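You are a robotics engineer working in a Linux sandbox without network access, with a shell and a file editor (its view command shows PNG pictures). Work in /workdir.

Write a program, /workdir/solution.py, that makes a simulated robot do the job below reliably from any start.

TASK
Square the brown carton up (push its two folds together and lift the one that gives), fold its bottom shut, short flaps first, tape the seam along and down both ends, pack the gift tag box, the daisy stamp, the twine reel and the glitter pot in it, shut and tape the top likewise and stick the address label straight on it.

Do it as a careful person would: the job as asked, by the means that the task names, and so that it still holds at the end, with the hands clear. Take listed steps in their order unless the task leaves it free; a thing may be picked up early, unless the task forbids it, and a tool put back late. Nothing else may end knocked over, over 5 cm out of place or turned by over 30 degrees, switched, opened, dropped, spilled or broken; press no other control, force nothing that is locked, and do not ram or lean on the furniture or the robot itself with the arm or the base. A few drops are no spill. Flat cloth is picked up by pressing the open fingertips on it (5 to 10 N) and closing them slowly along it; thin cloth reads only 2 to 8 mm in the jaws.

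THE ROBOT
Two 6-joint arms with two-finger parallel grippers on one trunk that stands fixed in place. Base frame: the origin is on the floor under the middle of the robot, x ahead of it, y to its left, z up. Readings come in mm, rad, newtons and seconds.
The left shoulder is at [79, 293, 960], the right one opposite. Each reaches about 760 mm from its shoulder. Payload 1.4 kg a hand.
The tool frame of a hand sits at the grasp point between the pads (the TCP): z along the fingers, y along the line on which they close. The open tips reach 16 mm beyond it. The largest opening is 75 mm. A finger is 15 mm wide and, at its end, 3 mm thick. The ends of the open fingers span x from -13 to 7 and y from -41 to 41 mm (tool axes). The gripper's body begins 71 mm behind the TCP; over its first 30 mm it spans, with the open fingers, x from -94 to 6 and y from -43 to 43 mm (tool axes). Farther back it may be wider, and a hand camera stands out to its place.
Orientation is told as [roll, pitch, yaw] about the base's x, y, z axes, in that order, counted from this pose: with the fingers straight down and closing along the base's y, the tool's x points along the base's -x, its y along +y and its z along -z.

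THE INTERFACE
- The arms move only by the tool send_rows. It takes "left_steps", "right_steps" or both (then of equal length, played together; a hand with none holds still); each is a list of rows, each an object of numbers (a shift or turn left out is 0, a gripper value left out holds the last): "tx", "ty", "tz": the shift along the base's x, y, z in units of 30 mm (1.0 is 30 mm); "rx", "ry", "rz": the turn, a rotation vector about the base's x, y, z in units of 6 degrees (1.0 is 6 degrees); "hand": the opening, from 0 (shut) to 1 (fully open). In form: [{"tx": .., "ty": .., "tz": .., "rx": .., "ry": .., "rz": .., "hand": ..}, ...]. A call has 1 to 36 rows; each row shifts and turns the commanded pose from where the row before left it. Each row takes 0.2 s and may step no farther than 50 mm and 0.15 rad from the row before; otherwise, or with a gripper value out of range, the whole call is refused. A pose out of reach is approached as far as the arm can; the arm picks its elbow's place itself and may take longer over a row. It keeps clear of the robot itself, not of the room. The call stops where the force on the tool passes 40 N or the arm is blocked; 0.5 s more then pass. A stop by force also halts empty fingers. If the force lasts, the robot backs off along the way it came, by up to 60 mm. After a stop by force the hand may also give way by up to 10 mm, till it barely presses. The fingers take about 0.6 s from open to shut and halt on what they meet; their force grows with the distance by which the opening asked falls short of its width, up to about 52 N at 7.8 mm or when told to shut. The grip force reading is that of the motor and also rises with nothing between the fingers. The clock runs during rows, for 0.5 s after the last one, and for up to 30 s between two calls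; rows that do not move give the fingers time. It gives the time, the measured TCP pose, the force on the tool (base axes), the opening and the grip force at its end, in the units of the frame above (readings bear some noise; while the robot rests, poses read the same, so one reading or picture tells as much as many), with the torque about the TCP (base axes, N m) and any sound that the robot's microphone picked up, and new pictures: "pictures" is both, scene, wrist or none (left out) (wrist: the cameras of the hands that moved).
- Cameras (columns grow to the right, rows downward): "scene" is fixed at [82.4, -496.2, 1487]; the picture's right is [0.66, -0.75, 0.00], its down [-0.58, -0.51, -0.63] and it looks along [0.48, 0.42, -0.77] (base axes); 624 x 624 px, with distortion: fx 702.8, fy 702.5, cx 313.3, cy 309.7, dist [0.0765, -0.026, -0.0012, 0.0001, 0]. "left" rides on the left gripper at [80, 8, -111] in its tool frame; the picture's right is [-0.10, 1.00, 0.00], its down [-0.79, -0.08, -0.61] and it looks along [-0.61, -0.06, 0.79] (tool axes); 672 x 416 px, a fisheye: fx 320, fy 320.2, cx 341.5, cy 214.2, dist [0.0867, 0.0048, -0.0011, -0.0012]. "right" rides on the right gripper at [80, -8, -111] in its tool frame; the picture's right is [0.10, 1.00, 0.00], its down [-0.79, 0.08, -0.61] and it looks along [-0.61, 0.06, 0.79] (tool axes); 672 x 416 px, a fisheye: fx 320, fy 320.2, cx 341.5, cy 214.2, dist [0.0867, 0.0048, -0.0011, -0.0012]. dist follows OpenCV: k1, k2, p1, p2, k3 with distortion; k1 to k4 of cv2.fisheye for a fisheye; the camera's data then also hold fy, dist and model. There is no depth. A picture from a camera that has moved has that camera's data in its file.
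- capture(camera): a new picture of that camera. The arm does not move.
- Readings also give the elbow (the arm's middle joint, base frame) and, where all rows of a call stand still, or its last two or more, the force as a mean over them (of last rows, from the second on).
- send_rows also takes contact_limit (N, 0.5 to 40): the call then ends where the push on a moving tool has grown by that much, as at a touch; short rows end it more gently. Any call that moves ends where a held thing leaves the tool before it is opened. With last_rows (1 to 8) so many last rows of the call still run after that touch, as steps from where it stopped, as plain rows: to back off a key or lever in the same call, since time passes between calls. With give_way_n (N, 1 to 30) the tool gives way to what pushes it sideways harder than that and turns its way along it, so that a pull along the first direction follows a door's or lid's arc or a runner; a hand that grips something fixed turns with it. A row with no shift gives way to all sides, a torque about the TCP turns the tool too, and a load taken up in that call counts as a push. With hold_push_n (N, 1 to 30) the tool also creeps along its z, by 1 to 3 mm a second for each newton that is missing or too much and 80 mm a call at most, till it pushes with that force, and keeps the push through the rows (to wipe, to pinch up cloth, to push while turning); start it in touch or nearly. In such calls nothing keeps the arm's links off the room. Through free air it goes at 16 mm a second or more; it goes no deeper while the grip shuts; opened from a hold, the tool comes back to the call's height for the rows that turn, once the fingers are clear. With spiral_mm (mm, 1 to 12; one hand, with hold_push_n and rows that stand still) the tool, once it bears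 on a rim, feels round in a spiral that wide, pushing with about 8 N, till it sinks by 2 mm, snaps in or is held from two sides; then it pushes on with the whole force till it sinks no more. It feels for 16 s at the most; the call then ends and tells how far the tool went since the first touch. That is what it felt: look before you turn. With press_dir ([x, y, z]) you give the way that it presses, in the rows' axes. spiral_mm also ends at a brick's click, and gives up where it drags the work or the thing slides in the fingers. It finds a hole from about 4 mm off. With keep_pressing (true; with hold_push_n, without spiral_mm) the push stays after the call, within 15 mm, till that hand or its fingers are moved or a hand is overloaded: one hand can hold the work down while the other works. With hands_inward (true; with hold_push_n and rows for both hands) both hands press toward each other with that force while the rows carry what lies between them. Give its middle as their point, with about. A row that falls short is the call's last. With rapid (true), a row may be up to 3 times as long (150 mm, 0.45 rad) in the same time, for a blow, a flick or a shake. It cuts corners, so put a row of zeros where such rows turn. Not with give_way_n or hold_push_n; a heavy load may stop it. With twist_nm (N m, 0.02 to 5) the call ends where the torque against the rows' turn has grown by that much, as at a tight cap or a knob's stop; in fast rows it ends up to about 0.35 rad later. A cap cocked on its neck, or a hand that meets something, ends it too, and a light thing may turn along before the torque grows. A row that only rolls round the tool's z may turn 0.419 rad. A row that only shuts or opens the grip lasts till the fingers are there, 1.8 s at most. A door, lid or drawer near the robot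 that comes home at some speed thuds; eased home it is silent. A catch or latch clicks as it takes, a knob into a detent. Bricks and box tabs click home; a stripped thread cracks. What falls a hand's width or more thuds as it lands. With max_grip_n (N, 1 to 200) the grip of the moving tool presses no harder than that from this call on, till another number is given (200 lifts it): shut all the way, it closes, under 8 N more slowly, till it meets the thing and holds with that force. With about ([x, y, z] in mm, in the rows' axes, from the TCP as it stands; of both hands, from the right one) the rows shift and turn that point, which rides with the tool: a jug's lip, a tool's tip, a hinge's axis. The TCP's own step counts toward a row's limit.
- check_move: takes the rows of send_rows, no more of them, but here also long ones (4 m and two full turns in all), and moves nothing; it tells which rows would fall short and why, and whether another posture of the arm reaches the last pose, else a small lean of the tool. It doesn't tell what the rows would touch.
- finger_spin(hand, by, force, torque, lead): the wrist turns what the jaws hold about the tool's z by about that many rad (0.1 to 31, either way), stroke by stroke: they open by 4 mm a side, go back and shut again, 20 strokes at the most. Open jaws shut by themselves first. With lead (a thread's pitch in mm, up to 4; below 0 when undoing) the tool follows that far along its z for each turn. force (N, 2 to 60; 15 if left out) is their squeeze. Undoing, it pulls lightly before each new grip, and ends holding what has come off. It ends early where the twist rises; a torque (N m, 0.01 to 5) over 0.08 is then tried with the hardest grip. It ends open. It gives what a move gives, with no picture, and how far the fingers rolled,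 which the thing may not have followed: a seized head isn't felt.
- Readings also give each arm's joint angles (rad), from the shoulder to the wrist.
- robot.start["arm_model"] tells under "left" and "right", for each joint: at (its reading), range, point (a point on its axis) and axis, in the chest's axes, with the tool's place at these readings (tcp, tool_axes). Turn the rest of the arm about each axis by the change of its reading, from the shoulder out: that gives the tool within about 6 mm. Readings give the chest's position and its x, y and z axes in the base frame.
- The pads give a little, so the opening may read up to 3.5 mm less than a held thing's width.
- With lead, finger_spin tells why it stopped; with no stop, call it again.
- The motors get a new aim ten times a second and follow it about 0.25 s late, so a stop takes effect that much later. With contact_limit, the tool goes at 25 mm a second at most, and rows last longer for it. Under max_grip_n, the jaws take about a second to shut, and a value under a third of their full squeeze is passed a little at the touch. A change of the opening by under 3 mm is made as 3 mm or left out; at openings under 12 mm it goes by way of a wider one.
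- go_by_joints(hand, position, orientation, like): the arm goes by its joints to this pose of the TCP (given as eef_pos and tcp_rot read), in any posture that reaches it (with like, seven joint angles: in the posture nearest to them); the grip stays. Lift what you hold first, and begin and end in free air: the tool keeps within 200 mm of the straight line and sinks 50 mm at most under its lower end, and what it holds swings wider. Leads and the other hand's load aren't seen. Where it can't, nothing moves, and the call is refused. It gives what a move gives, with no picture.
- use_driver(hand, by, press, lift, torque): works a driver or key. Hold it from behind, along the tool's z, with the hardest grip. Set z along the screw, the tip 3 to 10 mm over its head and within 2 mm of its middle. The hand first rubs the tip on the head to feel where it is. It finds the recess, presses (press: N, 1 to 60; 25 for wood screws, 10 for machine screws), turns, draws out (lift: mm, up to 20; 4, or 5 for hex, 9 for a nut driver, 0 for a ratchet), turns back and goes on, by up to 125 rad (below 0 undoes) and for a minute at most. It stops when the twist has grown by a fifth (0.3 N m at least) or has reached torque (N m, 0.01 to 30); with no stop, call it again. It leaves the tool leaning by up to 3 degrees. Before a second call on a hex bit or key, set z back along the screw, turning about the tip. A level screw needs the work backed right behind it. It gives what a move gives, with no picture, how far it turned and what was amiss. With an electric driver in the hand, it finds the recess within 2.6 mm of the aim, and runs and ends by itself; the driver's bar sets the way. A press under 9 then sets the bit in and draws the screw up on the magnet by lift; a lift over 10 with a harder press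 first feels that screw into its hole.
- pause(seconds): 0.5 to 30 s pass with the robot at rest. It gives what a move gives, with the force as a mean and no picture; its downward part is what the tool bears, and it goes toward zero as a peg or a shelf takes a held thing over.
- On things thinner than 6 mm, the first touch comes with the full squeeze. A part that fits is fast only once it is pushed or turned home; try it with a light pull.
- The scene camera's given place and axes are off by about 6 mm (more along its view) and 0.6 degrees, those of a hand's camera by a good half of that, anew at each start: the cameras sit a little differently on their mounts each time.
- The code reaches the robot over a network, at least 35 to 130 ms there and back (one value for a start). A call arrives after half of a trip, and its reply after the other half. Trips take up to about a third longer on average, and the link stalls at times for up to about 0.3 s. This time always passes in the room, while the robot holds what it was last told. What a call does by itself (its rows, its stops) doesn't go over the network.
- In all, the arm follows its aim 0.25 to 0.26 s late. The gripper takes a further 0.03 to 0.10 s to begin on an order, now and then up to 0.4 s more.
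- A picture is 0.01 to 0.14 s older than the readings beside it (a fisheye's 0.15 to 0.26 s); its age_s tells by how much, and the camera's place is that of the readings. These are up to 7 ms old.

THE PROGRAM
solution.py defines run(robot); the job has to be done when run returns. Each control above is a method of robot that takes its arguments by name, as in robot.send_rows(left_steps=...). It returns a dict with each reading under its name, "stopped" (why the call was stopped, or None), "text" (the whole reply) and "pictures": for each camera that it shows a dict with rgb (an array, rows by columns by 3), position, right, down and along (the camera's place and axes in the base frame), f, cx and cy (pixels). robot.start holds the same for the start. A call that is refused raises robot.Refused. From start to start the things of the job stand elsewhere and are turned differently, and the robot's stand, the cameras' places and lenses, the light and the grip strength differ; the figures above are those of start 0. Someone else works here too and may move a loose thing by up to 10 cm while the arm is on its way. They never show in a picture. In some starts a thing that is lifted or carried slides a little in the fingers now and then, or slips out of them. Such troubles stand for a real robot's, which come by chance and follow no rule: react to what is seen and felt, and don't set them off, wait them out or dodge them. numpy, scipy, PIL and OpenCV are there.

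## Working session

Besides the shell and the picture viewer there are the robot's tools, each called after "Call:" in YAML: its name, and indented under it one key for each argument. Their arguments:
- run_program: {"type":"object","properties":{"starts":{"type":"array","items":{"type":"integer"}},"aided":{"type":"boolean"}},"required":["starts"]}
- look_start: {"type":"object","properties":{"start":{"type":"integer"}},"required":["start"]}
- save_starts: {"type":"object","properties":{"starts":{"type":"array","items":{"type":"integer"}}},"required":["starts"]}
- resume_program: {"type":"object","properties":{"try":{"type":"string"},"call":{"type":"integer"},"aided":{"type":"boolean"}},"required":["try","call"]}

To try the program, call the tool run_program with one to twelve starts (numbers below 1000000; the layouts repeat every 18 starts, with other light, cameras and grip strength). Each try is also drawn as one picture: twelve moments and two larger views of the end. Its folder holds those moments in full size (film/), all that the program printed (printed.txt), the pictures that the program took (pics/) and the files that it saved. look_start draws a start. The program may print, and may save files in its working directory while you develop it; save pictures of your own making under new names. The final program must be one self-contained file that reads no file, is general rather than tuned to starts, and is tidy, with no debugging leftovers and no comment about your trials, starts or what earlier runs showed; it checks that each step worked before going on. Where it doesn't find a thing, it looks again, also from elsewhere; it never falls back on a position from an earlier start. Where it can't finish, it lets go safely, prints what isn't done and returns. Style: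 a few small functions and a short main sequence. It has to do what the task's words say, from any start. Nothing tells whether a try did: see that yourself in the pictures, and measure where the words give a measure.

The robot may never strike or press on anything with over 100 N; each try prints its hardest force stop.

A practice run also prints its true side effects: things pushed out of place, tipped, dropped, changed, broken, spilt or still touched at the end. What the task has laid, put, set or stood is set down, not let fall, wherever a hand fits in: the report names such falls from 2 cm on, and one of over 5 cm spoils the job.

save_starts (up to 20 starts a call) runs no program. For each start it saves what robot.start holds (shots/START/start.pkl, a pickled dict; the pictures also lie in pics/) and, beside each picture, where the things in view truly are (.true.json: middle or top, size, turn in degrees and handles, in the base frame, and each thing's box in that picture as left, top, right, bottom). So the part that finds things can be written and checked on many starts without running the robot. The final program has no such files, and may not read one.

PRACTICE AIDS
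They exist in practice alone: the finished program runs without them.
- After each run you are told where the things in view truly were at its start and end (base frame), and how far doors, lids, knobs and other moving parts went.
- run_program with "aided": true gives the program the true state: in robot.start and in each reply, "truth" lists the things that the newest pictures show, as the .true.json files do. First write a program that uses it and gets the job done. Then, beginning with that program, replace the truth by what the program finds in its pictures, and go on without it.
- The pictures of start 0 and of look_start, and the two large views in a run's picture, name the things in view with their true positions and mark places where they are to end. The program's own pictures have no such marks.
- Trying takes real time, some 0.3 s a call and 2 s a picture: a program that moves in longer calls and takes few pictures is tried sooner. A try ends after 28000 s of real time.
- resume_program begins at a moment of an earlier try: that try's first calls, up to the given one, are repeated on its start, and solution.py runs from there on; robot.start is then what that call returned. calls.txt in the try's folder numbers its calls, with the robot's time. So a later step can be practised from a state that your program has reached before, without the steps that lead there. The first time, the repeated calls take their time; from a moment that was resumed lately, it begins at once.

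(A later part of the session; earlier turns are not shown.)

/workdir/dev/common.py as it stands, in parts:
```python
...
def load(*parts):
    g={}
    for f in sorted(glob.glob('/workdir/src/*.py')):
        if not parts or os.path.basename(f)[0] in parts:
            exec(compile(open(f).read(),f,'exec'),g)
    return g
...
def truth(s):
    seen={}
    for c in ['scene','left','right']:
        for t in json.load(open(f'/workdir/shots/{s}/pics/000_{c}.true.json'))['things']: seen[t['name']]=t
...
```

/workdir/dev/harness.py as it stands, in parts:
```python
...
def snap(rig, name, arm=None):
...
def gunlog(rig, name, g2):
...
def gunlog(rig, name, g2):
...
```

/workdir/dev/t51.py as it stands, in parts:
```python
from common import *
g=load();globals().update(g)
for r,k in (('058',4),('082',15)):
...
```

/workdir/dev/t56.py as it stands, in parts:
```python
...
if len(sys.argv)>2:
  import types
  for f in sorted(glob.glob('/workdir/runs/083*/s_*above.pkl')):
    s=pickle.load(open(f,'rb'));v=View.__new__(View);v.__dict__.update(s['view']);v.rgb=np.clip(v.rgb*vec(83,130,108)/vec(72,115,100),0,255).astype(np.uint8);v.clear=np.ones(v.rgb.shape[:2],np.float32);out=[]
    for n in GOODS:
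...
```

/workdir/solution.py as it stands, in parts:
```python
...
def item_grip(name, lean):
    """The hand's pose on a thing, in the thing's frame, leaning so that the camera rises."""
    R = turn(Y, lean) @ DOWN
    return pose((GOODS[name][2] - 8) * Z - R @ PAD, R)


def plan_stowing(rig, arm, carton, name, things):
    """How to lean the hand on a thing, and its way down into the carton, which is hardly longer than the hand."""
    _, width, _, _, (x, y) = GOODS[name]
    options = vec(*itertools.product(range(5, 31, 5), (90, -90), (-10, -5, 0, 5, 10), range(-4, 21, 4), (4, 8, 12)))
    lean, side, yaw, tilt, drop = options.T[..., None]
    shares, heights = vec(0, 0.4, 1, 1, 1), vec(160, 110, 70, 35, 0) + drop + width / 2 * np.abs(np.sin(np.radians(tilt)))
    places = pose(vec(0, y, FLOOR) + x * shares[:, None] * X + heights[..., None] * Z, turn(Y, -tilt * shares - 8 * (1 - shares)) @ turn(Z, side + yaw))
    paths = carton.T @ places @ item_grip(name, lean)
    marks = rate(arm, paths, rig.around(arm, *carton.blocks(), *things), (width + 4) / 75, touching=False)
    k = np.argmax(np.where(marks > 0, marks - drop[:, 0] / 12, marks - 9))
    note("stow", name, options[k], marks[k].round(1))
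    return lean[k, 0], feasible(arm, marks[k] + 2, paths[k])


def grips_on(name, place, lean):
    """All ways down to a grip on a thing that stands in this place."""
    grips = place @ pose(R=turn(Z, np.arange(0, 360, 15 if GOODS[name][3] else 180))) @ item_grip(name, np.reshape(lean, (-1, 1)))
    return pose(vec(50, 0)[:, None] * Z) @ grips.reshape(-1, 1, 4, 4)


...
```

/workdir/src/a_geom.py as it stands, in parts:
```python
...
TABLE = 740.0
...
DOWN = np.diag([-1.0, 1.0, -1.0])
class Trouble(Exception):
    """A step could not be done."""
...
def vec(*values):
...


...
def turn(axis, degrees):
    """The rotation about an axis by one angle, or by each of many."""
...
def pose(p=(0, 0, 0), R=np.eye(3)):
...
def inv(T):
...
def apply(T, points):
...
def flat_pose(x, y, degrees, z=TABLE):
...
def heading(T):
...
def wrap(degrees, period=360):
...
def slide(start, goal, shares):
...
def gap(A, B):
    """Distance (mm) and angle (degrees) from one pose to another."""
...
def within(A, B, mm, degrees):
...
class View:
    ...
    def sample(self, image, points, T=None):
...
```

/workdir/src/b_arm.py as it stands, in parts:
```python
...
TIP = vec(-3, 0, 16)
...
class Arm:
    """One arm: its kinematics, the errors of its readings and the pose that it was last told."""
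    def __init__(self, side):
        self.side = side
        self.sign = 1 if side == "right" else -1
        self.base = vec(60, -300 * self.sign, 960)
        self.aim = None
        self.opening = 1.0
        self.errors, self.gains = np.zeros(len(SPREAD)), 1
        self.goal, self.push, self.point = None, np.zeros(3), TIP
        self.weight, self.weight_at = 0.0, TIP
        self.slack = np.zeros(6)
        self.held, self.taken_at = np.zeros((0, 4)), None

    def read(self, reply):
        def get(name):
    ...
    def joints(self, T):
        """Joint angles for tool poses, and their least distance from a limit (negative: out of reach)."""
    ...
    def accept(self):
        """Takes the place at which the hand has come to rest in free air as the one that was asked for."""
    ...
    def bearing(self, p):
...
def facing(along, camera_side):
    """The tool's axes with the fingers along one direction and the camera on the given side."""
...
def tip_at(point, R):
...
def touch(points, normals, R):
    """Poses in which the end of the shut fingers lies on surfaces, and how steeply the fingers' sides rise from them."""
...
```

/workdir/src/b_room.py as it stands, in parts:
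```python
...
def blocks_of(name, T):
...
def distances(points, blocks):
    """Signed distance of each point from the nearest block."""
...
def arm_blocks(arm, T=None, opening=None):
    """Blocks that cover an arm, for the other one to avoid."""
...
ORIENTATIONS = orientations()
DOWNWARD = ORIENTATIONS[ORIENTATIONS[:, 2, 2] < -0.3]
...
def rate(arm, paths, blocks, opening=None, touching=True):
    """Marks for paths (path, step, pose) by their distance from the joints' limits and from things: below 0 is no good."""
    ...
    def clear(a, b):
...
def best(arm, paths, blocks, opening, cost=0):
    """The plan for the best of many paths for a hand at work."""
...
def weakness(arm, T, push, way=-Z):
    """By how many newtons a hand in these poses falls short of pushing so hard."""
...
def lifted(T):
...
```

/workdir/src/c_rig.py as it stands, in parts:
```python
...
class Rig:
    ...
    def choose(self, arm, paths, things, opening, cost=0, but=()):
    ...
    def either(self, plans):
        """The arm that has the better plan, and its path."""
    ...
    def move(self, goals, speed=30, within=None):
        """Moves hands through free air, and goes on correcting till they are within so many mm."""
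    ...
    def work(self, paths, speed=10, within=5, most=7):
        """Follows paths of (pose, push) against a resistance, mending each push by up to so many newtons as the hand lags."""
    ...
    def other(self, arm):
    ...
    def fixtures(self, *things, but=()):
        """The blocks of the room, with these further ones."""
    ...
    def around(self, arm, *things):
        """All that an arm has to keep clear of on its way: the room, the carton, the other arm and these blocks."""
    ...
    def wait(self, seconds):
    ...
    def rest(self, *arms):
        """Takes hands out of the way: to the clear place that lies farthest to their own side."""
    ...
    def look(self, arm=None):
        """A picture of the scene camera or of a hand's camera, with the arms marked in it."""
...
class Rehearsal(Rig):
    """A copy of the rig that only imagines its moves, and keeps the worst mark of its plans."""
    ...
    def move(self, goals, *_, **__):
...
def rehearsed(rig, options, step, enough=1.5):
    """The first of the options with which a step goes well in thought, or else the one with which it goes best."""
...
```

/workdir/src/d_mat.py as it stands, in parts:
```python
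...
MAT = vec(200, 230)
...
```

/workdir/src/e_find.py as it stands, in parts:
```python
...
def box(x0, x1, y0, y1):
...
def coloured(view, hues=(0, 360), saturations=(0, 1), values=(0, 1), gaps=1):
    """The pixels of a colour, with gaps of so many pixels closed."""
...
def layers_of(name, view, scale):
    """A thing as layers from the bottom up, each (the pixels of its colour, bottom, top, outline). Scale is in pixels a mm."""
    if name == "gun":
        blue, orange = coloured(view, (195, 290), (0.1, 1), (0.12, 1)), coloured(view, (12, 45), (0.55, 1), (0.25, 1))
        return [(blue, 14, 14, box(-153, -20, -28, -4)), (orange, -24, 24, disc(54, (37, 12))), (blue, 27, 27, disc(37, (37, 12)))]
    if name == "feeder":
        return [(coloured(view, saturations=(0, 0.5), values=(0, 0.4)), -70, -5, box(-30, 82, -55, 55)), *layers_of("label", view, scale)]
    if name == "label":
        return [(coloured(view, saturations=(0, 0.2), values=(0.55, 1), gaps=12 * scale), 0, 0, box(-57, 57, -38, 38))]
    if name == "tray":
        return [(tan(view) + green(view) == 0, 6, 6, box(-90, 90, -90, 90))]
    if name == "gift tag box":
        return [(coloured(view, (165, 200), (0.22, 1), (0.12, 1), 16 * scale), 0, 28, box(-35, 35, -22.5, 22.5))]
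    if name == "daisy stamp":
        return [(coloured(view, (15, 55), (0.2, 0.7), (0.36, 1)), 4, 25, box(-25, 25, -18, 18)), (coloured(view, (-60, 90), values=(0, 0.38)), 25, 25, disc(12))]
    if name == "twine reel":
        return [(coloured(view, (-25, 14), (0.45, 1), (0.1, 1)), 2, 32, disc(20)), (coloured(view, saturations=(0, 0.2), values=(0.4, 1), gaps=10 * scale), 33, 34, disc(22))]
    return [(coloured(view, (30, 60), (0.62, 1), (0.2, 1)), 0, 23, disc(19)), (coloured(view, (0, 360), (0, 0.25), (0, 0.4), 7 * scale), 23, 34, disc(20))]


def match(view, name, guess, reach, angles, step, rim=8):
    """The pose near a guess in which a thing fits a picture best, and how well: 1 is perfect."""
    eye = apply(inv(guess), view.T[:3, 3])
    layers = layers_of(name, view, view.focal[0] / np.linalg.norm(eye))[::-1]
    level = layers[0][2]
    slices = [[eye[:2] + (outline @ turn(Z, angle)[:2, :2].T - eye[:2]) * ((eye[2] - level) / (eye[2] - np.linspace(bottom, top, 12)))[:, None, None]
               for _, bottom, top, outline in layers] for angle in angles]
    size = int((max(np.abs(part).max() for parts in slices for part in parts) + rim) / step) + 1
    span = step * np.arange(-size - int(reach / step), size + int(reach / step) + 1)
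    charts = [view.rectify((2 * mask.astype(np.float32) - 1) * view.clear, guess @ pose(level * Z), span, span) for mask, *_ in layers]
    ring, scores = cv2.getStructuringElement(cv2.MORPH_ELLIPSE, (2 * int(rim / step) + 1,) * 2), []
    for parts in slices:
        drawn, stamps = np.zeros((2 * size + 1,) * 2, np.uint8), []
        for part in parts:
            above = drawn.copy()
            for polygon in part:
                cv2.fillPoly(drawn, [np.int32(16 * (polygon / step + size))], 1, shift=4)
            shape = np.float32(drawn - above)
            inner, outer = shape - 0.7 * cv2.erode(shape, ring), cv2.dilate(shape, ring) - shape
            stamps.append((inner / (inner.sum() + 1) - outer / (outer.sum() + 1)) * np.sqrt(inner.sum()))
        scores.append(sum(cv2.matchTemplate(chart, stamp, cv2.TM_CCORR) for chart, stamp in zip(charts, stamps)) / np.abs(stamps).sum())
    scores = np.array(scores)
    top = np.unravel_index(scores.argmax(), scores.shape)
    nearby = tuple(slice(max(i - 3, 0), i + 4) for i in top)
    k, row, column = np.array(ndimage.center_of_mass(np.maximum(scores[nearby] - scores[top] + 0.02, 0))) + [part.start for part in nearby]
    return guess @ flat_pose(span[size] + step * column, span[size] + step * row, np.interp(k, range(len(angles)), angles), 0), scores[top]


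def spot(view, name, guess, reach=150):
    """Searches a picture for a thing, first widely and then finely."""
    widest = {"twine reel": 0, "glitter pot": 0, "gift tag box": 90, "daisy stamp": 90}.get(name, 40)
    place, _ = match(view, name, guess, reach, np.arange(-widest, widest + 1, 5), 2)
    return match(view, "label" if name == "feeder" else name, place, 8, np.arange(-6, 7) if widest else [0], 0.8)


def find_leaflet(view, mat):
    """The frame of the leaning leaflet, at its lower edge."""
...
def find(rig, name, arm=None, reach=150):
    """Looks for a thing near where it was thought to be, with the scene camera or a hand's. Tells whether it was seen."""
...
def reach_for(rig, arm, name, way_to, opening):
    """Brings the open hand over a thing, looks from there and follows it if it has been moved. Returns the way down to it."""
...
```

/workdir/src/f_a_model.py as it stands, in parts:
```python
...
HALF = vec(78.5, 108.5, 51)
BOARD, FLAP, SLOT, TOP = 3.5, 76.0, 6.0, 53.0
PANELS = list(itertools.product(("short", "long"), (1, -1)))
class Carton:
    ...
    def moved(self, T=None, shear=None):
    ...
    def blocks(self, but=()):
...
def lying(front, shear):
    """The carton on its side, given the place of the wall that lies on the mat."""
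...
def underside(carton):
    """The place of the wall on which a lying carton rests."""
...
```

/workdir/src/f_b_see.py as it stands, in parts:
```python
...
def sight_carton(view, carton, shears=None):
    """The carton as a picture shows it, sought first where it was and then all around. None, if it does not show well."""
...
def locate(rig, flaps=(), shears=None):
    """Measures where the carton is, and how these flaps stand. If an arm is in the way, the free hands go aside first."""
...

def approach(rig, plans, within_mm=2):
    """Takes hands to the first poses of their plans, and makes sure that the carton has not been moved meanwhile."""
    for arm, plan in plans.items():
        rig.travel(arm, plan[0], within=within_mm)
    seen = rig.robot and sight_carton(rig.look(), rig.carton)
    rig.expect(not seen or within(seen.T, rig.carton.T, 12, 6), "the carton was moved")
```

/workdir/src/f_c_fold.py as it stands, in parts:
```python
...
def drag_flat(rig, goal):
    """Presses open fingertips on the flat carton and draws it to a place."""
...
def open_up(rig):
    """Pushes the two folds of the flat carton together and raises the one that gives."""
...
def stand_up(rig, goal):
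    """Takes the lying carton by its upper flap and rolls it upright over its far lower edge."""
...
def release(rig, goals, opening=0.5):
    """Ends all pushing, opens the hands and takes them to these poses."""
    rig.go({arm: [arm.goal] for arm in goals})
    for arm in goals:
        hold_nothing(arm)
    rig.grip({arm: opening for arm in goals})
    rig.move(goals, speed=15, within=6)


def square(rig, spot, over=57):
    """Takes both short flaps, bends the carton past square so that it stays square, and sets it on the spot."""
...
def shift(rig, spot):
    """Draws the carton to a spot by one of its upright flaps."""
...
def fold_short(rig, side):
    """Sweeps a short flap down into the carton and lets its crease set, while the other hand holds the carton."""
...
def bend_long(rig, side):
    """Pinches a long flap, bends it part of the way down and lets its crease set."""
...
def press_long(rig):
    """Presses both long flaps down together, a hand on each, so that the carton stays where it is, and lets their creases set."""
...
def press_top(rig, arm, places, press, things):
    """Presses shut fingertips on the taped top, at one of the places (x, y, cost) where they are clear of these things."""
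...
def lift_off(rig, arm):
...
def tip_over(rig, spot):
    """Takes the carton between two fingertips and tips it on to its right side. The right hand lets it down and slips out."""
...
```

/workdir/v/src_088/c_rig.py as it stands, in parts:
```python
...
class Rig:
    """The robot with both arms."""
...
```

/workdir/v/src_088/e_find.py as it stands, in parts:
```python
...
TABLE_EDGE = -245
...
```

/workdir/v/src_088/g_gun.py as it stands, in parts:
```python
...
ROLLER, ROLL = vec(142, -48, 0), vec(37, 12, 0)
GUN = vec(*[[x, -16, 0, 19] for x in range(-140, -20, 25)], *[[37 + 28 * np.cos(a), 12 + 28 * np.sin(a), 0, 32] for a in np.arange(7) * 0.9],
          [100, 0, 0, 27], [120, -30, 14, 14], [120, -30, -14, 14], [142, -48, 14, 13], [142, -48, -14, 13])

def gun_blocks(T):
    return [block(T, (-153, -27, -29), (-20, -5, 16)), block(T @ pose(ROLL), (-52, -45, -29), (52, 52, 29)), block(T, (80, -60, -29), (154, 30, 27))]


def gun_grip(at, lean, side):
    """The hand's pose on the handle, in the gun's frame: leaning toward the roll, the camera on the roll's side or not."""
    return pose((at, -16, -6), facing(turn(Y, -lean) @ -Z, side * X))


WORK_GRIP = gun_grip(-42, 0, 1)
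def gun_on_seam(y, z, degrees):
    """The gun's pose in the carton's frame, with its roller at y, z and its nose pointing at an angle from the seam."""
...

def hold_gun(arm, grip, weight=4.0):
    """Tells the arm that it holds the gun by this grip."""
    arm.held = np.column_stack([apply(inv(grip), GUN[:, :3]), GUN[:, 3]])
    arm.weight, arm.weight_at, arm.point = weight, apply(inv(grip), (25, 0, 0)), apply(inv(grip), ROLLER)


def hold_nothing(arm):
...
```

```bash
cd /workdir; python3 - <<'E'
s=open('src/g_gun.py').read()
a=s.index('def gun_blocks');b=s.index('def gun_grip')
s=s[:a]+s[b:]
s=s[:s.index('def hold_gun')]+'''def hold_gun(arm, grip):
    """Tells the arm that it holds the gun by this grip."""
    arm.held, arm.taken_at = np.column_stack([apply(inv(grip), GUN[:, :3]), GUN[:, 3]]), arm.goal
    arm.weight, arm.weight_at, arm.point = 4.0, apply(inv(grip), (25, 0, 0)), apply(inv(grip), ROLLER)


def gun_room(rig, guns):
    """How far the gun in these poses stays from other things, and its weight from the table's edge."""
    bodies = (guns[..., None, :, :] @ pose(GUN[:, :3]))[..., :3, 3]
    gaps = distances(bodies, rig.fixtures(*rig.carton.blocks(), but=("table", "gun"))) - GUN[:, 3]
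    return np.minimum(gaps.min(-1), apply(inv(rig.mat), bodies)[..., 5:, 0].min(-1) - TABLE_EDGE - 5)


def gun_berths(rig):
    """Places for the lying gun from which the hand can take it for work, and what each costs."""
    grid = itertools.product(range(-230, 101, 15), range(-420, -139, 20), range(-135, 136, 15))
    places = rig.mat @ np.array([flat_pose(*numbers, 29) for numbers in grid]) @ pose(-WORK_GRIP[:3, 3] * (1, 1, 0))
    places = places[gun_room(rig, places) > 12]
    marks = rate(rig.right, pose(vec(0, 60)[:, None] * Z) @ (places @ WORK_GRIP)[:, None], rig.fixtures(but=["gun"]), 0.7)
    inward = (inv(rig.mat) @ places[:, None] @ pose(GUN[:, :3]))[..., 1, 3].max(1) + MAT[1] + 30
    costs = np.array([gap(rig.places["gun"], place) @ (0.04, 0.04) for place in places]) + np.maximum(inward, 0) / 10 - np.minimum(marks, 4)
    order = np.argsort(costs + 999 * (marks < 1))[:min(120, (marks >= 1).sum())]
    rig.expect(len(order), "there is no place from which the tape gun can be taken")
    return places[order], costs[order]


def take_gun(rig, way_to):
    """Takes the gun by its handle, on a way that depends on its place. Returns that way."""
    arm = rig.right
    way = reach_for(rig, arm, "gun", way_to, 0.7)
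    rig.move({arm: way[1]}, speed=15, within=1.5)
    rig.grip({arm: 0}, rows=6)
    note("gun width", arm.width)
    rig.expect(19 < arm.width < 26, "the fingers missed the tape gun's handle")
    hold_gun(arm, inv(rig.places.pop("gun")) @ way[1])
    return way


def swing_gun(rig, places, costs):
    """Takes the lying gun with the camera behind it, and slides it to the best of these places."""
    arm = rig.right
    grips = np.array([gun_grip(at, lean, -1) for at in (-70, -95, -120) for lean in range(0, 61, 15)])

    def way_to(start):
        guns = np.array([slide(start, place, (0, 0, 0, 0.33, 0.67, 1, 1, 1)) for place in places])
        paths = pose(vec(60, 0, 8, 8, 8, 8, 0, 50)[:, None] * Z) @ guns[:, None] @ grips[:, None]
        tight = 5 * np.maximum(8 - gun_room(rig, guns[:, 3:6]).min(1), 0)
        return rig.choose(arm, paths.reshape(-1, 8, 4, 4), rig.carton.blocks(), 0.7, ((costs + tight)[:, None] - grips[:, 0, 3] / 10).ravel(), ["gun"])

    way = take_gun(rig, way_to)
    grip = inv(pose(arm.weight_at - inv(way[1])[:3, :3] @ np.zeros(3))) if False else None
    rig.go({arm: way[2:-1]}, speed=10)
    rig.move({arm: way[-2]}, speed=6, within=8)
    let_go_of(rig, arm, "gun", 0.7)


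def lift_gun(rig):
    take_gun(rig, lambda place: rig.choose(rig.right, pose(vec([60, 0])[..., None] * Z) @ place @ WORK_GRIP, [], 0.7, but=["gun"]))
    rig.move({rig.right: pose(30 * Z) @ rig.right.goal}, speed=10)


def back_wall(rig):
    """Sets the left hand's open fingertips against the left end."""
    arm, carton = rig.left, rig.carton
    leans, yaws, sides = vec(*itertools.product(range(35, 96, 5), (0, -8, 8), (1, -1))).T
    axes = carton.T[:3, :3] @ turn(X, -leans) @ turn(Y, yaws) @ turn(Z, 90 - 90 * sides) @ facing(-Z, Y)
    paths = touch(apply(carton.T, [(0, HALF[1] + out, TOP - 22) for out in (25, 1)]), carton.T[:3, 1], axes[:, None])[0]
    plan = rig.choose(arm, paths, carton.blocks() + arm_blocks(rig.right), 1, np.abs(leans - 80) / 4 + np.abs(yaws) / 2)
    rig.grip({arm: 1})
    approach(rig, {arm: plan}, 3)
    rig.move({arm: plan[1]}, speed=10, within=2)


def hold_seam(rig):
    """Closes both long flaps with the left hand's fingers, drawing them together toward the seam."""
    arm, carton = rig.left, rig.carton
    lean, y = vec(*itertools.product(range(10, 61, 5), (50, 75))).T
    axes = carton.T[:3, :3] @ turn(X, -lean) @ facing(-Z, Y)
    paths = touch(apply(carton.T, y[:, None, None] * Y + (TOP + vec(72, 35, 15, 0))[:, None] * Z), Z, axes[:, None])[0]
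    shut = carton.moved()
    shut.folds.update({(kind, side, 1): 90 for kind, side in PANELS})
    plan = rig.choose(arm, paths, shut.blocks() + arm_blocks(rig.right), 1, weakness(arm, paths[:, -1], 14) + y / 25)
    rig.travel(arm, plan[0], within=2)
    for T, press, opening in zip([*plan[1:], plan[-1]], (2, 5, 7, 11), (1, 0.7, 0.4, 0.3)):
        arm.opening = opening
        rig.work({arm: [(T, -press * Z)]}, most=3)
    carton.folds = shut.folds


def steady(rig, stops, press):
    """Presses the left hand's fingertips on the taped top, clear of the gun's further way."""
    guns = rig.carton.T @ np.array([gun_on_seam(*stop[:3]) for stop in stops[::2]])
    things = [part for T in guns for part in blocks_of("gun", T) + arm_blocks(rig.right, T @ WORK_GRIP, 0.3)]
    press_top(rig, rig.left, vec(*[(x, y, x / 9) for x in (0, 20, 40, 60) for y in (-60, -30, 0, 30, 60)]), press, things)


def roll(rig, stops, backing=0.0, press=0.0, speed=6):
    """Takes the roller through stops (y, z, the nose's angle, push along y, push along z). The left hand may back the carton and press on it."""
    (left, right), carton = rig.arms, rig.carton
    pushes = vec(*[(0, *stop[3:]) for stop in stops]) @ carton.T[:3, :3].T
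    paths = {right: list(zip(rig.choose(right, carton.T @ np.array([[gun_on_seam(*stop[:3]) for stop in stops]]) @ WORK_GRIP, [], 0.3), pushes))}
    if backing:
        paths[left] = [(left.goal, -backing * push * (1, 1, 0) - press * Z) for push in pushes]
    rig.work(paths, speed, within=4, most=3)
    gunlog(rig)


def tape(rig):
    """Runs the gun up the right end, along the seam and down the left end, and cuts the tape there."""
    (left, right), carton = rig.arms, rig.carton
    end, top, low = HALF[1] + 12, TOP + 11, TOP - 48
    rig.travel(right, carton.T @ gun_on_seam(-end - 45, low, 268) @ WORK_GRIP, speed=25)
    back_wall(rig)
    rig.move({right: carton.T @ gun_on_seam(-end - 10, low, 268) @ WORK_GRIP}, speed=10, within=2)
    roll(rig, [(-end, low, 268, 0, 0), (-end, low, 268, 7, 0), (-end, TOP - 16, 264, 7, 0), (-end, TOP - 14, 264, 0, 0)], 1)
    snap(rig, "wall")
    rig.move({left: pose(25 * carton.T[:3, 1]) @ left.goal}, speed=15)
    glance(rig)
    hold_seam(rig)
    roll(rig, [(-end - 2, TOP + 5, 260, 0, 0), (-end + 8, top + 3, 258, 0, 0), (-98, top, 256, 0, -3), (-95, top, 256, 0, -11)])
    snap(rig, "corner")
    lift_off(rig, left)
    roll(rig, [(y, top, 243 - y / 8, 0.5, -11) for y in (-55, -10, 35, 80)], speed=10)
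    snap(rig, "along")
    glance(rig)
    stops = [(80, top, 233, 0, -11), (96, top, 230, 0.5, -9), (104, top, 229, 0.5, -2), (end + 3, top - 3, 228, 0.5, 0), (end + 4, TOP - 14, 226, 0, -0.5),
             (end, TOP - 16, 225, -6, 0), (end, low, 224, -6, -0.5), (end, low, 240, -5, 0), (end, low, 255, -3, 0), (end + 30, low + 10, 255, 0, 0)]
    steady(rig, stops, 25)
    roll(rig, stops[1:5])
    roll(rig, stops[5:7], 0.5, 25)
    snap(rig, "down")
    rig.sounds = ""
    roll(rig, stops[7:9], 0.5, 25)
    note("sounds", rig.sounds)
    roll(rig, stops[9:], 0.5, 25)
    snap(rig, "cut")
    lift_off(rig, left)
'''
s=s.replace("    grip = inv(pose(arm.weight_at - inv(way[1])[:3, :3] @ np.zeros(3))) if False else None\n","")
s=s.replace('''def hold_gun(arm, grip):
    """Tells the arm that it holds the gun by this grip."""
    arm.held, arm.taken_at = np.column_stack([apply(inv(grip), GUN[:, :3]), GUN[:, 3]]), arm.goal
''','''def hold_gun(arm, grip):
    """Tells the arm that it holds the gun by this grip."""
    arm.load, arm.grip, arm.taken_at = "gun", grip, arm.goal
    arm.held = np.column_stack([apply(inv(grip), GUN[:, :3]), GUN[:, 3]])
''').replace('let_go_of(rig, arm, "gun", 0.7)','set_free(rig, arm, 0.7)')
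open('src/g_gun.py','w').write(s)

s=open('src/b_arm.py').read()
s=s.replace('''        self.goal, self.push, self.point = None, np.zeros(3), TIP
        self.weight, self.weight_at = 0.0, TIP
        self.slack = np.zeros(6)
        self.held, self.taken_at = np.zeros((0, 4)), None
''','''        self.goal, self.push, self.slack = None, np.zeros(3), np.zeros(6)
        self.unload()

    def unload(self):
        """Forgets what the hand holds: its name, the grip on it, where it was taken, the balls that cover it and its weight."""
        self.load = self.grip = self.taken_at = None
        self.held, self.weight, self.weight_at, self.point = np.zeros((0, 4)), 0.0, TIP, TIP
''')
open('src/b_arm.py','w').write(s)
s=open('src/f_c_fold.py').read()
s=s.replace("hold_nothing(arm)","arm.unload()")
open('src/f_c_fold.py','w').write(s)
s=open('src/f_b_see.py').read()
s=s[:s.index("def approach")]+'''def glance(rig):
    """Measures the carton without moving an arm, if enough of it shows."""
    view = rig.robot and rig.look()
    seen = view and sight_carton(view, rig.carton)
    if seen:
        located(rig, view, seen)
        vars(rig.carton).update(vars(seen))


def approach(rig, plans, within_mm=2):
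    """Takes hands to the first poses of their plans, and makes sure that the carton has not been moved meanwhile."""
    for arm, plan in plans.items():
        rig.travel(arm, plan[0], within=within_mm)
    seen = rig.robot and sight_carton(rig.look(), rig.carton)
    note("approach", seen and gap(seen.T, rig.carton.T))
    rig.expect(not seen or within(seen.T, rig.carton.T, 12, 6), "the carton was moved")
'''
open('src/f_b_see.py','w').write(s)
s=open('src/e_find.py').read()
s+='''

def set_free(rig, arm, opening):
    """Opens the hand on a thing that it has set down, notes its place and draws back."""
    name, place = arm.load, arm.goal @ inv(arm.grip)
    arm.unload()
    rig.go({arm: [arm.goal]})
    rig.grip({arm: opening}, max_grip_n=200)
    rig.move({arm: pose(50 * Z) @ arm.goal}, speed=15, within=6)
    height = (arm.taken_at or place)[2, 3] if False else TABLE + 29 * (name == "gun")
    rig.places[name] = flat_pose(*place[:2, 3], heading(place), height)


def put_back(rig, arm):
    """Sets the thing in a hand down where it was taken."""
    rig.travel(arm, pose(30 * Z) @ arm.taken_at, speed=25)
    rig.move({arm: arm.taken_at}, speed=6)
    set_free(rig, arm, arm.width / 75 + 0.35 if arm.width < 48 else 1)
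'''
s=s.replace('''    height = (arm.taken_at or place)[2, 3] if False else TABLE + 29 * (name == "gun")
    rig.places[name] = flat_pose(*place[:2, 3], heading(place), height)
''','''    rig.places[name] = flat_pose(*place[:2, 3], heading(place), TABLE + (29 if name == "gun" else 2))
''').replace("arm.width / 75 + 0.35 if arm.width < 48 else 1","min(arm.width / 75 + 0.35, 1)")
open('src/e_find.py','w').write(s)
E
cat > src/h_pack.py <<'E'


# ---------------------------------------------------------------- the goods

# Name: width, height, whether it is round, and its place on the carton's floor.
GOODS = {"gift tag box": (45, 28, False, (41, 26)), "daisy stamp": (36, 25, False, (-17, 34)),
         "twine reel": (44, 34, True, (-16, -35)), "glitter pot": (40, 34, True, (40, -37))}
PAD, FLOOR = vec(-3, 0, 7), -45.5


def item_grip(name, lean):
    """The hand's pose on a thing, in the thing's frame, leaning so that the camera rises."""
    R = turn(Y, lean) @ DOWN
    return pose((GOODS[name][1] - 8) * Z - R @ PAD, R)


def wide_open(name):
    return (GOODS[name][0] + 24) / 75


def plan_stowing(rig, arm, name):
    """How to lean the hand on a thing, and its way down into the carton, which is hardly longer than the hand."""
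    carton, (width, _, _, (x, y)) = rig.carton, GOODS[name]
    options = vec(*itertools.product(range(5, 31, 5), (90, -90), (-10, -5, 0, 5, 10), range(-12, 21, 4), (3, 7)))
    lean, side, yaw, tilt, drop = options.T[..., None]
    shares, heights = vec(0, 0.4, 1, 1, 1), vec(160, 110, 70, 35, 0) + drop + width / 2 * np.abs(np.sin(np.radians(tilt)))
    flip = -arm.sign * 0 + 1
    places = pose(vec(0, y, FLOOR) + x * shares[:, None] * X + heights[..., None] * Z, turn(Y, -tilt * shares - 8 * (1 - shares)) @ turn(Z, side + yaw))
    paths = carton.T @ places @ item_grip(name, lean)
    inside = [part for other, T in rig.packed.items() for part in blocks_of(other, carton.T @ T)]
    marks = rate(arm, paths, rig.fixtures(*carton.blocks(), *inside), (width + 4) / 75, touching=False)
    k = np.argmax(np.where(marks > 0, marks - drop[:, 0] / 12, marks - 9))
    note("stow", name, options[k])
    return lean[k, 0], rig.adopt(arm, 0, marks[k] + 1, paths[k])


def grips_on(name, place, lean):
    """All ways down to a grip on a thing that stands in this place."""
    grips = place @ pose(R=turn(Z, np.arange(0, 360, 15 if GOODS[name][2] else 180))) @ item_grip(name, np.reshape(lean, (-1, 1)))
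    return pose(vec(50, 0)[:, None] * Z) @ grips.reshape(-1, 1, 4, 4)


def plan_pick(rig, arm, name, place, lean):
    return best(arm, grips_on(name, place, lean), rig.fixtures(*rig.carton.blocks(), but=[name]), wide_open(name))


def pick(rig, arm, name, lean):
    way = reach_for(rig, arm, name, lambda place: rig.adopt(arm, *plan_pick(rig, arm, name, place, lean)), wide_open(name))
    rig.move({arm: way[1]}, speed=12, within=1.5)
    rig.grip({arm: 0}, rows=7, max_grip_n=20)
    note("width", name, arm.width)
    rig.expect(abs(arm.width + 1 - GOODS[name][0]) < 4, f"the fingers missed the {name}")
    arm.load, arm.grip, arm.taken_at, arm.held = name, inv(rig.places.pop(name)) @ way[1], way[1], vec([*PAD[:2], 14, 30])
    rig.move({arm: way[0]}, speed=12)


def carry(rig, arm, way):
    """Takes the thing in a hand to the start of a way, and down it."""
    rig.travel(arm, way[0], speed=30, within=2)
    for T in way[1:]:
        rig.move({arm: T}, speed=10, within=2)
    rig.expect(abs(arm.width + 1 - GOODS[arm.load][0]) < 4, f"the {arm.load} has slipped")


def pass_on(rig, arm, name, lean):
    """The other hand sets a thing down on the mat where this one can take it with this lean."""
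    giver, leans = rig.other(arm), vec(-30, -15, 0, 15)
    room = rig.fixtures(*rig.carton.blocks(), but=[name])
    spots = np.array([rig.mat @ flat_pose(x, y, yaw, 0) for x in range(-165, 61, 25) for y in range(-10, 191, 25) for yaw in range(0, 360, 30)])
    spots = spots[distances(spots[:, :3, 3] + 15 * Z, rig.fixtures(*rig.carton.blocks(), but=[name, "table"])) > 55]
    takes = rate(arm, np.array([grips_on(name, spot, lean)[0] for spot in spots]), room, wide_open(name))
    takes = takes.reshape(-1, 2, 6).max(1).repeat(2, 0).ravel()
    lays = pose(vec(50, 2)[:, None] * Z) @ (spots @ item_grip(name, leans[:, None]))[:, :, None]
    firsts = vec(*[plan_pick(rig, giver, name, rig.places[name], each)[1] for each in leans])
    marks = np.minimum(np.minimum(rate(giver, lays.reshape(-1, 2, 4, 4), room, wide_open(name)).reshape(len(leans), -1), takes), firsts[:, None])
    i, j = np.unravel_index(marks.argmax(), marks.shape)
    way = rig.adopt(giver, 0, marks[i, j], lays[i, j])
    rig.rest(arm)
    pick(rig, giver, name, leans[i])
    carry(rig, giver, way)
    set_free(rig, giver, wide_open(name))


def pack(rig, arm, name):
    lean, way = plan_stowing(rig, arm, name)
    if plan_pick(rig, arm, name, rig.places[name], lean)[1] < 0.5:
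        pass_on(rig, arm, name, lean)
    rig.rest(rig.other(arm))
    pick(rig, arm, name, lean)
    carry(rig, arm, way)
    snap(rig, "down")
    arm.unload()
    rig.grip({arm: (GOODS[name][0] + 7) / 75}, max_grip_n=200)
    rig.packed[name] = pose((*GOODS[name][3], FLOOR), turn(Z, 90))
    rig.go({arm: way[-2::-1]}, speed=12)
E
sed -i '/flip = -arm.sign/d' src/h_pack.py
cat > src/i_label.py <<'E'


# ---------------------------------------------------------------- the label

LABEL, PINCHED = vec(57, 38), 13
LABEL_PLACE = pose((31, 0, TOP), turn(Z, -90))


def label_ways(frames, tips, dips):
    """Paths of the fingertips through points of a label's frames, jaws above and below it, and what each costs."""
    options = vec(*itertools.product(dips, (0, -15, 15), (1, -1)))
    axes = np.array([turn(Y, dip) @ turn(Z, yaw) @ facing(X, side * Y) for dip, yaw, side in options])
    return frames @ tip_at(tips, axes[:, None]), options[:, 0] / 6 + np.abs(options[:, 1]) / 8


def plan_label(rig):
    """The left hand's way to peel the label off its feeder, and its way to lay it on the far half of the top, far end first."""
    arm, end = rig.left, (PINCHED - LABEL[0]) * X
    things = rig.fixtures(*rig.carton.blocks(), but=["label"])
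    arc = LABEL[0] * X + turn(Y, vec(50, 50, 35, 20, 10, 3, 3)) @ (end - (LABEL[0] - 2) * X) + vec([0, 0, 20], *[[0, 0, 0]] * 5, [-45, 0, 12])
    takes = label_ways(rig.places["feeder"], end + vec([-35, 0, 0], [0, 0, 0], [-5, 0, 35], [-15, 0, 90]), range(10, 56, 5))
    lays = label_ways(rig.carton.T @ LABEL_PLACE, arc, range(25, 66, 5))
    pairs = [[best(arm, paths[k::6], things, opening, costs[k::6]) for (paths, costs), opening in ((takes, 0.35), (lays, 0.1))] for k in range(6)]
    return [rig.adopt(arm, *plan) for plan in max(pairs, key=lambda pair: pair[0][0] + pair[1][0])]


def lay_label(rig):
    left = rig.left
    rig.grip({left: 0.35})
    for _ in range(3):
        place = rig.places["label"] = rig.places["feeder"]
        take, lay = plan_label(rig)
        rig.travel(left, take[0], within=1.5)
        if not find(rig, "feeder") or within(place, rig.places["feeder"], 5, 4):
            break
    snap(rig, "label", left)
    rig.move({left: take[1]}, speed=8, within=1.5)
    rig.grip({left: 0}, rows=6)
    note("label width", left.width)
    del rig.places["label"]
    rig.go({left: take[2:]}, speed=6)
    left.held = vec([0, 0, 50, 40], [0, 0, 90, 45])
    rig.travel(left, lay[0], speed=25, within=2)
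    left.unload()
    snap(rig, "over")
    rig.go({left: lay[1:-1]}, speed=6)
    press_top(rig, rig.right, vec([LABEL_PLACE[0, 3], -10, 0]), 8, arm_blocks(left))
    rig.grip({left: 0.12})
    rig.move({left: lay[-1]}, speed=5)
    for arm in rig.arms:
        lift_off(rig, arm)


def smooth_down(rig, place):
    """Presses the fingertips on the label all over, place by place."""
    spots = vec(*[(x * (1 if y else -1), y, 0) for y in (-26, 0, 26) for x in np.linspace(48, -48, 7)])
    axes = ORIENTATIONS[touch(Z, Z, ORIENTATIONS)[1] > 0.3]
    paths = touch(apply(place, spots), Z, axes[:, None])[0]
    arm, plan = rig.either({arm: best(arm, paths, rig.around(arm), 0, 8 * axes[:, 2, 2]) for arm in rig.arms})
    rig.grip({arm: 0})
    rig.travel(arm, pose(12 * Z) @ plan[0], within=2)
    rig.go({arm: [goal for T in plan for goal in (pose(9 * Z) @ T, pose(9 * Z) @ T, T, *[(T, -9 * Z)] * 3, T, pose(9 * Z) @ T)]}, speed=20)
    lift_off(rig, arm)
E
cat > src/y_job.py <<'E'


# ---------------------------------------------------------------- the job

def spots(rig, ideal, heading_at, height, outline=box(-78, 78, -108, 108), count=14):
    """Free places on the table for the carton, unlike each other, those nearest to an ideal place and heading first."""
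    places = apply(rig.mat, [(x, y, 0) for x in range(-170, 101, 10) for y in range(-150, 201, 10)])
    turns = vec(0, -12, 12, -24, 24)
    poses = pose(places[:, None], turn(Z, vec(*map(heading_at, places))[:, None] + turns)).reshape(-1, 4, 4)
    rim = np.concatenate([np.linspace(a, b, 6, endpoint=False) for a, b in zip(outline, np.roll(outline, 1, 0))])
    points = rim @ np.swapaxes(poses[:, :3, :2], 1, 2) + poses[:, None, :3, 3] + 15 * Z
    inside = apply(inv(rig.mat), points)[..., 0] - TABLE_EDGE
    free = (inside.min(1) > -30) & (inside[:, 3::6].min(1) > 8) & (distances(points, rig.fixtures(but=["table"])).min(1) > 25)
    costs = (np.linalg.norm(places[:, :2] - ideal, axis=1)[:, None] / 40 + np.abs(turns) / 12).ravel()
    chosen = []
    for T in poses[free][np.argsort(costs[free])]:
        if len(chosen) < count and not any(within(T, other, 35, 10) for other in chosen):
            chosen.append(T)
    return [pose(height * Z) @ T for T in chosen]


def near_arm(rig):
    return min(rig.arms, key=lambda arm: np.linalg.norm(arm.base - apply(rig.mat, -150 * X)))


def folding_spots(rig, height):
    arm = near_arm(rig)
    return spots(rig, (400, -80 * arm.sign), lambda place: arm.bearing(place) - 20 * arm.sign, height)


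def survey(rig):
    """Finds the things of the job, with the arms out of the way."""
    mat = rig.mat
    rig.places = {"table": mat, "room": mat, "trunk": np.eye(4), "leaflet": mat @ pose(160 * X, turn(Y, 42)),
                  "gun": mat @ pose((0, -320, 29)), "feeder": mat @ pose((70, 310, 75)), "tray": mat @ pose((-105, 320, 0))}
    rig.rest(*rig.arms)
    rig.places["leaflet"] = find_leaflet(rig.look(), mat)
    for name in ("gun", "feeder", "tray", *GOODS):
        rig.places.setdefault(name, rig.places["tray"] @ pose(4 * Z, turn(Z, 90)))
        seek(rig, name)
    rig.places["label"], rig.gun_home = rig.places["feeder"], rig.places["gun"]
    rig.carton = lying(mat @ pose((-55, 60, 0)), -88)


def seek(rig, name):
    """Finds a thing with the scene camera, or else with the camera of the nearer hand from above."""
    if not find(rig, name):
        middle = rig.places[name][:3, 3]
        arm = min(rig.arms, key=lambda arm: np.linalg.norm(arm.base - middle))
        rig.travel(arm, rig.choose(arm, tip_at(middle + 150 * Z, DOWNWARD)[:, None], [], 1, 10 * DOWNWARD[:, 2, 2]) [0])
        rig.expect(find(rig, name, arm), f"the {name} was not found")
        rig.rest(arm)


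def erect(rig):
    def trial(rig, front):
        rig.carton = lying(front, -88)
        open_up(rig)

    locate(rig, shears=[rig.carton.shear, -88])
    if rig.carton.shear < -75:
        front = underside(rig.carton)
        others = spots(rig, (410, -210), lambda _: heading(rig.mat) / 4, 0, box(-127, 127, -180, 180))
        goal = rehearsed(rig, [front] + [T @ pose(75 * Y) for T in others], trial, 0.5)
        if goal is not front:
            drag_flat(rig, goal)
            locate(rig)
        open_up(rig)
        locate(rig, shears=range(-85, -20, 8))
        rig.expect(rig.carton.shear > -75, "the carton did not open")


def stand(rig):
    locate(rig)
    if abs(rig.carton.T[2, 2]) < 0.5:
        stand_up(rig, rehearsed(rig, [T @ pose(R=turn(Z, -rig.carton.shear / 3)) for T in folding_spots(rig, HALF[2] + FLAP)], stand_up))


def fold_both_shorts(rig):
    """Folds the short flaps that are still up, the far hand's first."""
    for side in near_arm(rig).sign * np.array((1, -1)):
        if rig.carton.folds["short", side, 1] < 76:
            fold_short(rig, side)
            locate(rig, [("short", side)])
            rig.expect(rig.carton.folds["short", side, 1] >= 76, "a short flap sprang back")


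def square_up(rig):
    def trial(rig, spot):
        square(rig, spot)
        fold_both_shorts(rig)

    locate(rig, shears=[rig.carton.shear + more for more in (0, -12, 12)])
    if abs(rig.carton.shear) > 5:
        square(rig, rehearsed(rig, folding_spots(rig, HALF[2] + FLAP), trial))
        locate(rig, shears=range(-24, 17, 8))
        rig.expect(abs(rig.carton.shear) < 5, "the carton did not stay square")


def fold_shorts(rig):
    def trial(rig, spot):
        shift(rig, spot)
        fold_both_shorts(rig)

    locate(rig)
    options = folding_spots(rig, rig.carton.T[2, 3] - TABLE)
    shift(rig, rehearsed(rig, [rig.carton.T] * within(rig.carton.T, options[0], 80, 30) + options, trial))
    locate(rig)
    fold_both_shorts(rig)


def ready_gun(rig):
    """Turns the lying gun so that the hand can take it for work."""
    swing_gun(rig, *gun_berths(rig))
    rig.rest(rig.right)
    seek(rig, "gun")


def fold_both_longs(rig):
    for side in (1, -1):
        if rig.carton.folds["long", side, 1] < 22:
            bend_long(rig, side)
            locate(rig, [("long", side)])
    press_long(rig)


def run_tape(rig):
    lift_gun(rig)
    tape(rig)
    put_back(rig, rig.right)
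    rig.rest(rig.right)


def fold_longs(rig):
    def trial(rig, spot):
        shift(rig, spot)
        rig.carton.T = spot
        fold_both_longs(rig)
        run_tape(rig)
        if rig.packed:
            lay_label(rig)

    locate(rig)
    if min(rig.carton.folds["long", side, 1] for side in (1, -1)) < 20:
        shift(rig, rehearsed(rig, spots(rig, (455, -120), lambda place: rig.right.bearing(place) + 27, rig.carton.T[2, 3] - TABLE), trial, 0.8))
        locate(rig)
    fold_both_longs(rig)
    locate(rig, [("long", 1), ("long", -1)])
    rig.expect(min(rig.carton.folds["long", side, 1] for side in (1, -1)) > 40, "a long flap sprang back")


def taped(rig):
    """Whether the seam shows tape from end to end."""
    view = rig.look()
    seam = view.sample(np.float32(coloured(view, (15, 45), (0.62, 1))), apply(rig.carton.T, [[(x, y, TOP) for x in (-10, 10)] for y in range(-95, 96, 10)]))
    note("taped", seam.mean())
    return seam.mean() > 0.7


def tape_end(rig):
    locate(rig)
    run_tape(rig)
    locate(rig)
    rig.expect(rig.robot is None or taped(rig), "the tape does not cover the seam")


def upright(rig, spot):
    stand_up(rig, flat_pose(*spot[:2, 3], heading(spot) + 180, TABLE + TOP))
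    rig.carton.T = rig.carton.T @ pose(R=turn(Z, 180))


def turn_over(rig):
    def trial(rig, spot):
        tip_over(rig, spot)
        upright(rig, spot)

    locate(rig)
    if rig.carton.folds["long", 1, 1] > 45:
        rig.turning_spot = rehearsed(rig, spots(rig, (470, -90), lambda place: rig.right.bearing(place) + 42, 78, box(-60, 135, -108, 108)), trial, 0.5)
        tip_over(rig, rig.turning_spot)
        locate(rig)
    if abs(rig.carton.T[2, 2]) < 0.5:
        upright(rig, rig.turning_spot)


def pack_goods(rig):
    def trial(rig, spot):
        shift(rig, spot)
        for name in [name for name in GOODS if name not in rig.packed]:
            pack(rig, near_arm(rig), name)

    arm = near_arm(rig)
    locate(rig)
    if not rig.packed:
        shift(rig, rehearsed(rig, spots(rig, (425, -215 * arm.sign), arm.bearing, TOP), trial, 0.8))
    for name in [name for name in GOODS if name not in rig.packed]:
        locate(rig)
        find(rig, name)
        pack(rig, arm, name)


def return_gun(rig):
    offsets = list(itertools.product((0, -15, 15), (0, -15, 15), (0, -12, 12)))
    swing_gun(rig, np.array([rig.gun_home @ flat_pose(*offset, 0) for offset in offsets]), np.abs(offsets).sum(1) / 5)
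    rig.rest(rig.right)
    seek(rig, "gun")
    rig.expect(within(rig.places["gun"], rig.gun_home, 40, 24), "the tape gun is not back in its place")


def stick_label(rig):
    locate(rig)
    seek(rig, "feeder")
    lay_label(rig)
    locate(rig)
    rig.places["label"] = rig.carton.T @ LABEL_PLACE
    rig.expect(find(rig, "label", reach=60), "the label is not on the carton")
    note("label at", apply(inv(rig.carton.T), rig.places["label"][:3, 3]), heading(inv(rig.carton.T) @ rig.places["label"]))
    smooth_down(rig, rig.places.pop("label"))
    snap(rig, "labelled")


STEPS = [("measure the cameras and arms", calibrate), ("find the things", survey), ("open the carton", erect), ("stand it up", stand),
         ("square it", square_up), ("fold the bottom's short flaps", fold_shorts), ("ready the tape gun", ready_gun),
         ("fold the bottom's long flaps", fold_longs), ("tape the bottom", tape_end), ("turn the carton over", turn_over),
         ("pack the goods", pack_goods), ("fold the top's short flaps", fold_shorts), ("fold the top's long flaps", fold_longs),
         ("tape the top", tape_end), ("stick the label on", stick_label), ("put the tape gun back", return_gun)]


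def withdraw(rig):
    """Sets down what the hands hold, lets go and takes the arms out of the way."""
    for arm in rig.arms:
        try:
            arm.accept()
            if arm.load and arm.width > 10:
                put_back(rig, arm)
            elif arm.load:
                rig.places[arm.load] = flat_pose(*(arm.goal @ inv(arm.grip))[:2, 3], 0, TABLE + 29 * (arm.load == "gun"))
            arm.unload()
            rig.grip({arm: min(arm.width / 75 + 0.3, 1)}, max_grip_n=200)
            if rig.places:
                rig.move({arm: lifted(arm.goal)}, speed=15)
                rig.rest(arm)
        except Trouble as trouble:
            print(f"The {arm.side} arm could not withdraw: {trouble}.")


def persist(rig, step, tries=3):
    """Does a step, and begins it anew if something goes wrong. Tells whether it was done."""
    for _ in range(tries):
        try:
            step(rig)
            return True
        except Trouble as trouble:
            print(f"Trouble: {trouble}.")
            troubled(rig, trouble)
            withdraw(rig)
    return False
E
cat > src/z_run.py <<'E'


def run(robot):
    rig = Rig(robot)
    for k, (_, step) in enumerate(STEPS):
        if not persist(rig, step):
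            print("Not done:", ", ".join(words for words, _ in STEPS[k:]) + ".")
            return
    print("The carton is packed, taped and labelled.")
E
cat > dev/dry.py <<'E'
"""Kinematic rehearsal of the job's steps in all layouts."""
from common import *
import time,traceback
g=load();globals().update(g)
LAY=pickle.load(open('/workdir/dev/layouts.pkl','rb'))
def true_layout(s):
    d=dict(LAY[s]);t=truth(s)
    mat=d['mat']
    off=vec(-10,-2,0)
    def P(n,z,dy=90):
        return flat_pose(*(vec(*t[n]['centre'])+off)[:2],heading(mat)+wrap(t[n]['yaw']+dy-heading(mat),180),z)
    if 'address label' in t: d['label']=P('address label',815)
    else: d['label']=mat@pose((80,310,75))
    if 'picking tray' in t: d['tray']=P('picking tray',740)
    else: d['tray']=mat@pose((-100,320,0))
    return d
LOG=[];VERB=[False]
class Dry(Rehearsal):
    def adopt(s,arm,merit,mark,path):
        if s.top: LOG.append('%s%.0f'%(arm.side[0],mark)+'!'*int(mark<0))
        if VERB[0]: print('     ','' if s.top else '   (trial)',sys._getframe(1).f_code.co_name,sys._getframe(2).f_code.co_name,arm.side,'%.1f %.1f'%(merit,mark))
        return path if s.top else Rehearsal.adopt(s,arm,merit,mark,path)
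    def expect(s,fact,words):
        if not fact and 'no place' in words: raise Trouble(words)
    def travel(s,arm,goal,things=(),**k):
        try: Rehearsal.travel(s,arm,goal,things)
        except Trouble:
            if VERB[0]: print('      NOWAY',arm.side,sys._getframe(1).f_code.co_name,sys._getframe(2).f_code.co_name)
            if not s.top: raise
            LOG.append('NOWAY'+arm.side[0]+'!');arm.goal=goal
def trial(rig,least):
    t=Dry(rig,least);t.top=False;return t
def note(*a):
    if a[0]=='rehearsed': LOG.append('<%s:%s>'%(a[2][0] if a[2] else '',a[3]))
    if a[0]=='strength' and VERB[0]: print(a)
g['note']=note;g['Rehearsal']=trial
for n in ('snap','brief','gunlog','located','noted'): g[n]=lambda *a,**k:None
def setup(s):
    d=true_layout(s)
    rig=Dry.__new__(Dry);rig.robot=None;rig.top=True;rig.worst=99;rig.least=-2.5
    rig.left,rig.right=rig.arms=Arm('left'),Arm('right');rig.mat=mat=d['mat'];rig.packed={};rig.sounds=''
    for a in rig.arms: a.goal=a.aim=a.reading=pose((270,-a.sign*300,1010),turn(Y,-15)@DOWN);a.q=a.wanted=a.joints(a.goal)[0];a.width=40
    rig.places={"table":mat,"room":mat,"trunk":np.eye(4),"leaflet":d['leaflet']@pose(-10*X,turn(Y,42)),"gun":d['gun'],"feeder":d['label'],"label":d['label'],"tray":d['tray']}
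    rig.places.update({n:d['tray']@pose((x,y,4),turn(Z,90)) for n,(x,y) in zip(GOODS,((42,38),(-42,-42),(-42,42),(42,-47)))})
    rig.gun_home=d['gun'];rig.carton=lying(flat_pose(*d['flat'][:2,3],heading(d['flat'])),-88)
    rig.rest(*rig.arms)
    return rig
Arm.accept=lambda s:None
def fmt(T): return '(%.0f,%.0f,%.0f)'%(T[0,3],T[1,3],heading(T))
def main(job):
    ss=[int(x) for x in sys.argv[1].split(',')] if len(sys.argv)>1 and sys.argv[1]!='all' else range(18)
    VERB[0]=len(sys.argv)>2 and sys.argv[2]=='v'
    def one(s):
        LOG.clear();rig=setup(s);t=time.time()
        try: job(rig,s)
        except Trouble as e: LOG.append('TROUBLE '+str(e))
        print(s,' '.join(LOG),'cpu%.0f'%(time.time()-t),flush=True)
    ss=list(ss)
    if len(ss)>1 and os.fork()==0:
        for s in ss[1::2]: one(s)
        os._exit(0)
    for s in (ss[::2] if len(ss)>1 else ss): one(s)
    if len(ss)>1: os.wait()
E
cat > dev/d1.py <<'E'
from dry import *
def job(rig,s):
    first,last=int(os.environ.get('FROM',2)),int(os.environ.get('TO',99))
    if first>2: vars(rig).update(pickle.load(open(f'/tmp/dry_{s}_{first}.pkl','rb')))
    for k,(words,fn) in enumerate(STEPS):
        if first<=k<=last:
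            pickle.dump(vars(rig),open(f'/tmp/dry_{s}_{k}.pkl','wb'))
            LOG.append(f'|{k}{fn.__name__}');t=time.time()
            if VERB[0]: print('  ',words)
            fn(rig)
            LOG.append(fmt(inv(rig.mat)@rig.places['gun'] if 'gun' in fn.__name__ else rig.carton.T)*(k in(4,6,7,9,10,11,12))+('t%.0f'%(time.time()-t))*(time.time()-t>20))
    pickle.dump(vars(rig),open(f'/tmp/dry_{s}_{last+1}.pkl','wb'))
main(job)
E
python3 - <<'E'
s=open('/workdir/dev/common.py').read()
s=s.replace("    g={}\n","    import types\n    m=sys.modules['job']=types.ModuleType('job');g=m.__dict__\n").replace("    return g\n","    return g\n",1)
open('/workdir/dev/common.py','w').write(s)
E
sed -i "s/^g=load();globals().update(g)/g=load();globals().update({k:v for k,v in g.items() if k[:2]!='__'})/" dev/dry.py
cd dev; OMP_NUM_THREADS=1 timeout 550 python3 d1.py 16
```

```text
Traceback (most recent call last):
  File "/workdir/dev/d1.py", line 13, in <module>
    main(job)
    ~~~~^^^^^
  File "/workdir/dev/dry.py", line 62, in main
    for s in (ss[::2] if len(ss)>1 else ss): one(s)
                                             ~~~^^^
  File "/workdir/dev/dry.py", line 55, in one
    try: job(rig,s)
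         ~~~^^^^^^^
  File "/workdir/dev/d1.py", line 10, in job
    fn(rig)
    ~~^^^^^
  File "/workdir/src/y_job.py", line 64, in erect
    goal = rehearsed(rig, [front] + [T @ pose(75 * Y) for T in others], trial, 0.5)
  File "/workdir/src/c_rig.py", line 203, in rehearsed
    step(trial, option)
    ~~~~^^^^^^^^^^^^^^^
  File "/workdir/src/y_job.py", line 58, in trial
    open_up(rig)
    ~~~~~~~^^^^^
  File "/workdir/src/f_c_fold.py", line 46, in open_up
    brief(rig, "open", left.force, right.force)
                       ^^^^^^^^^^
AttributeError: 'Arm' object has no attribute 'force'
```

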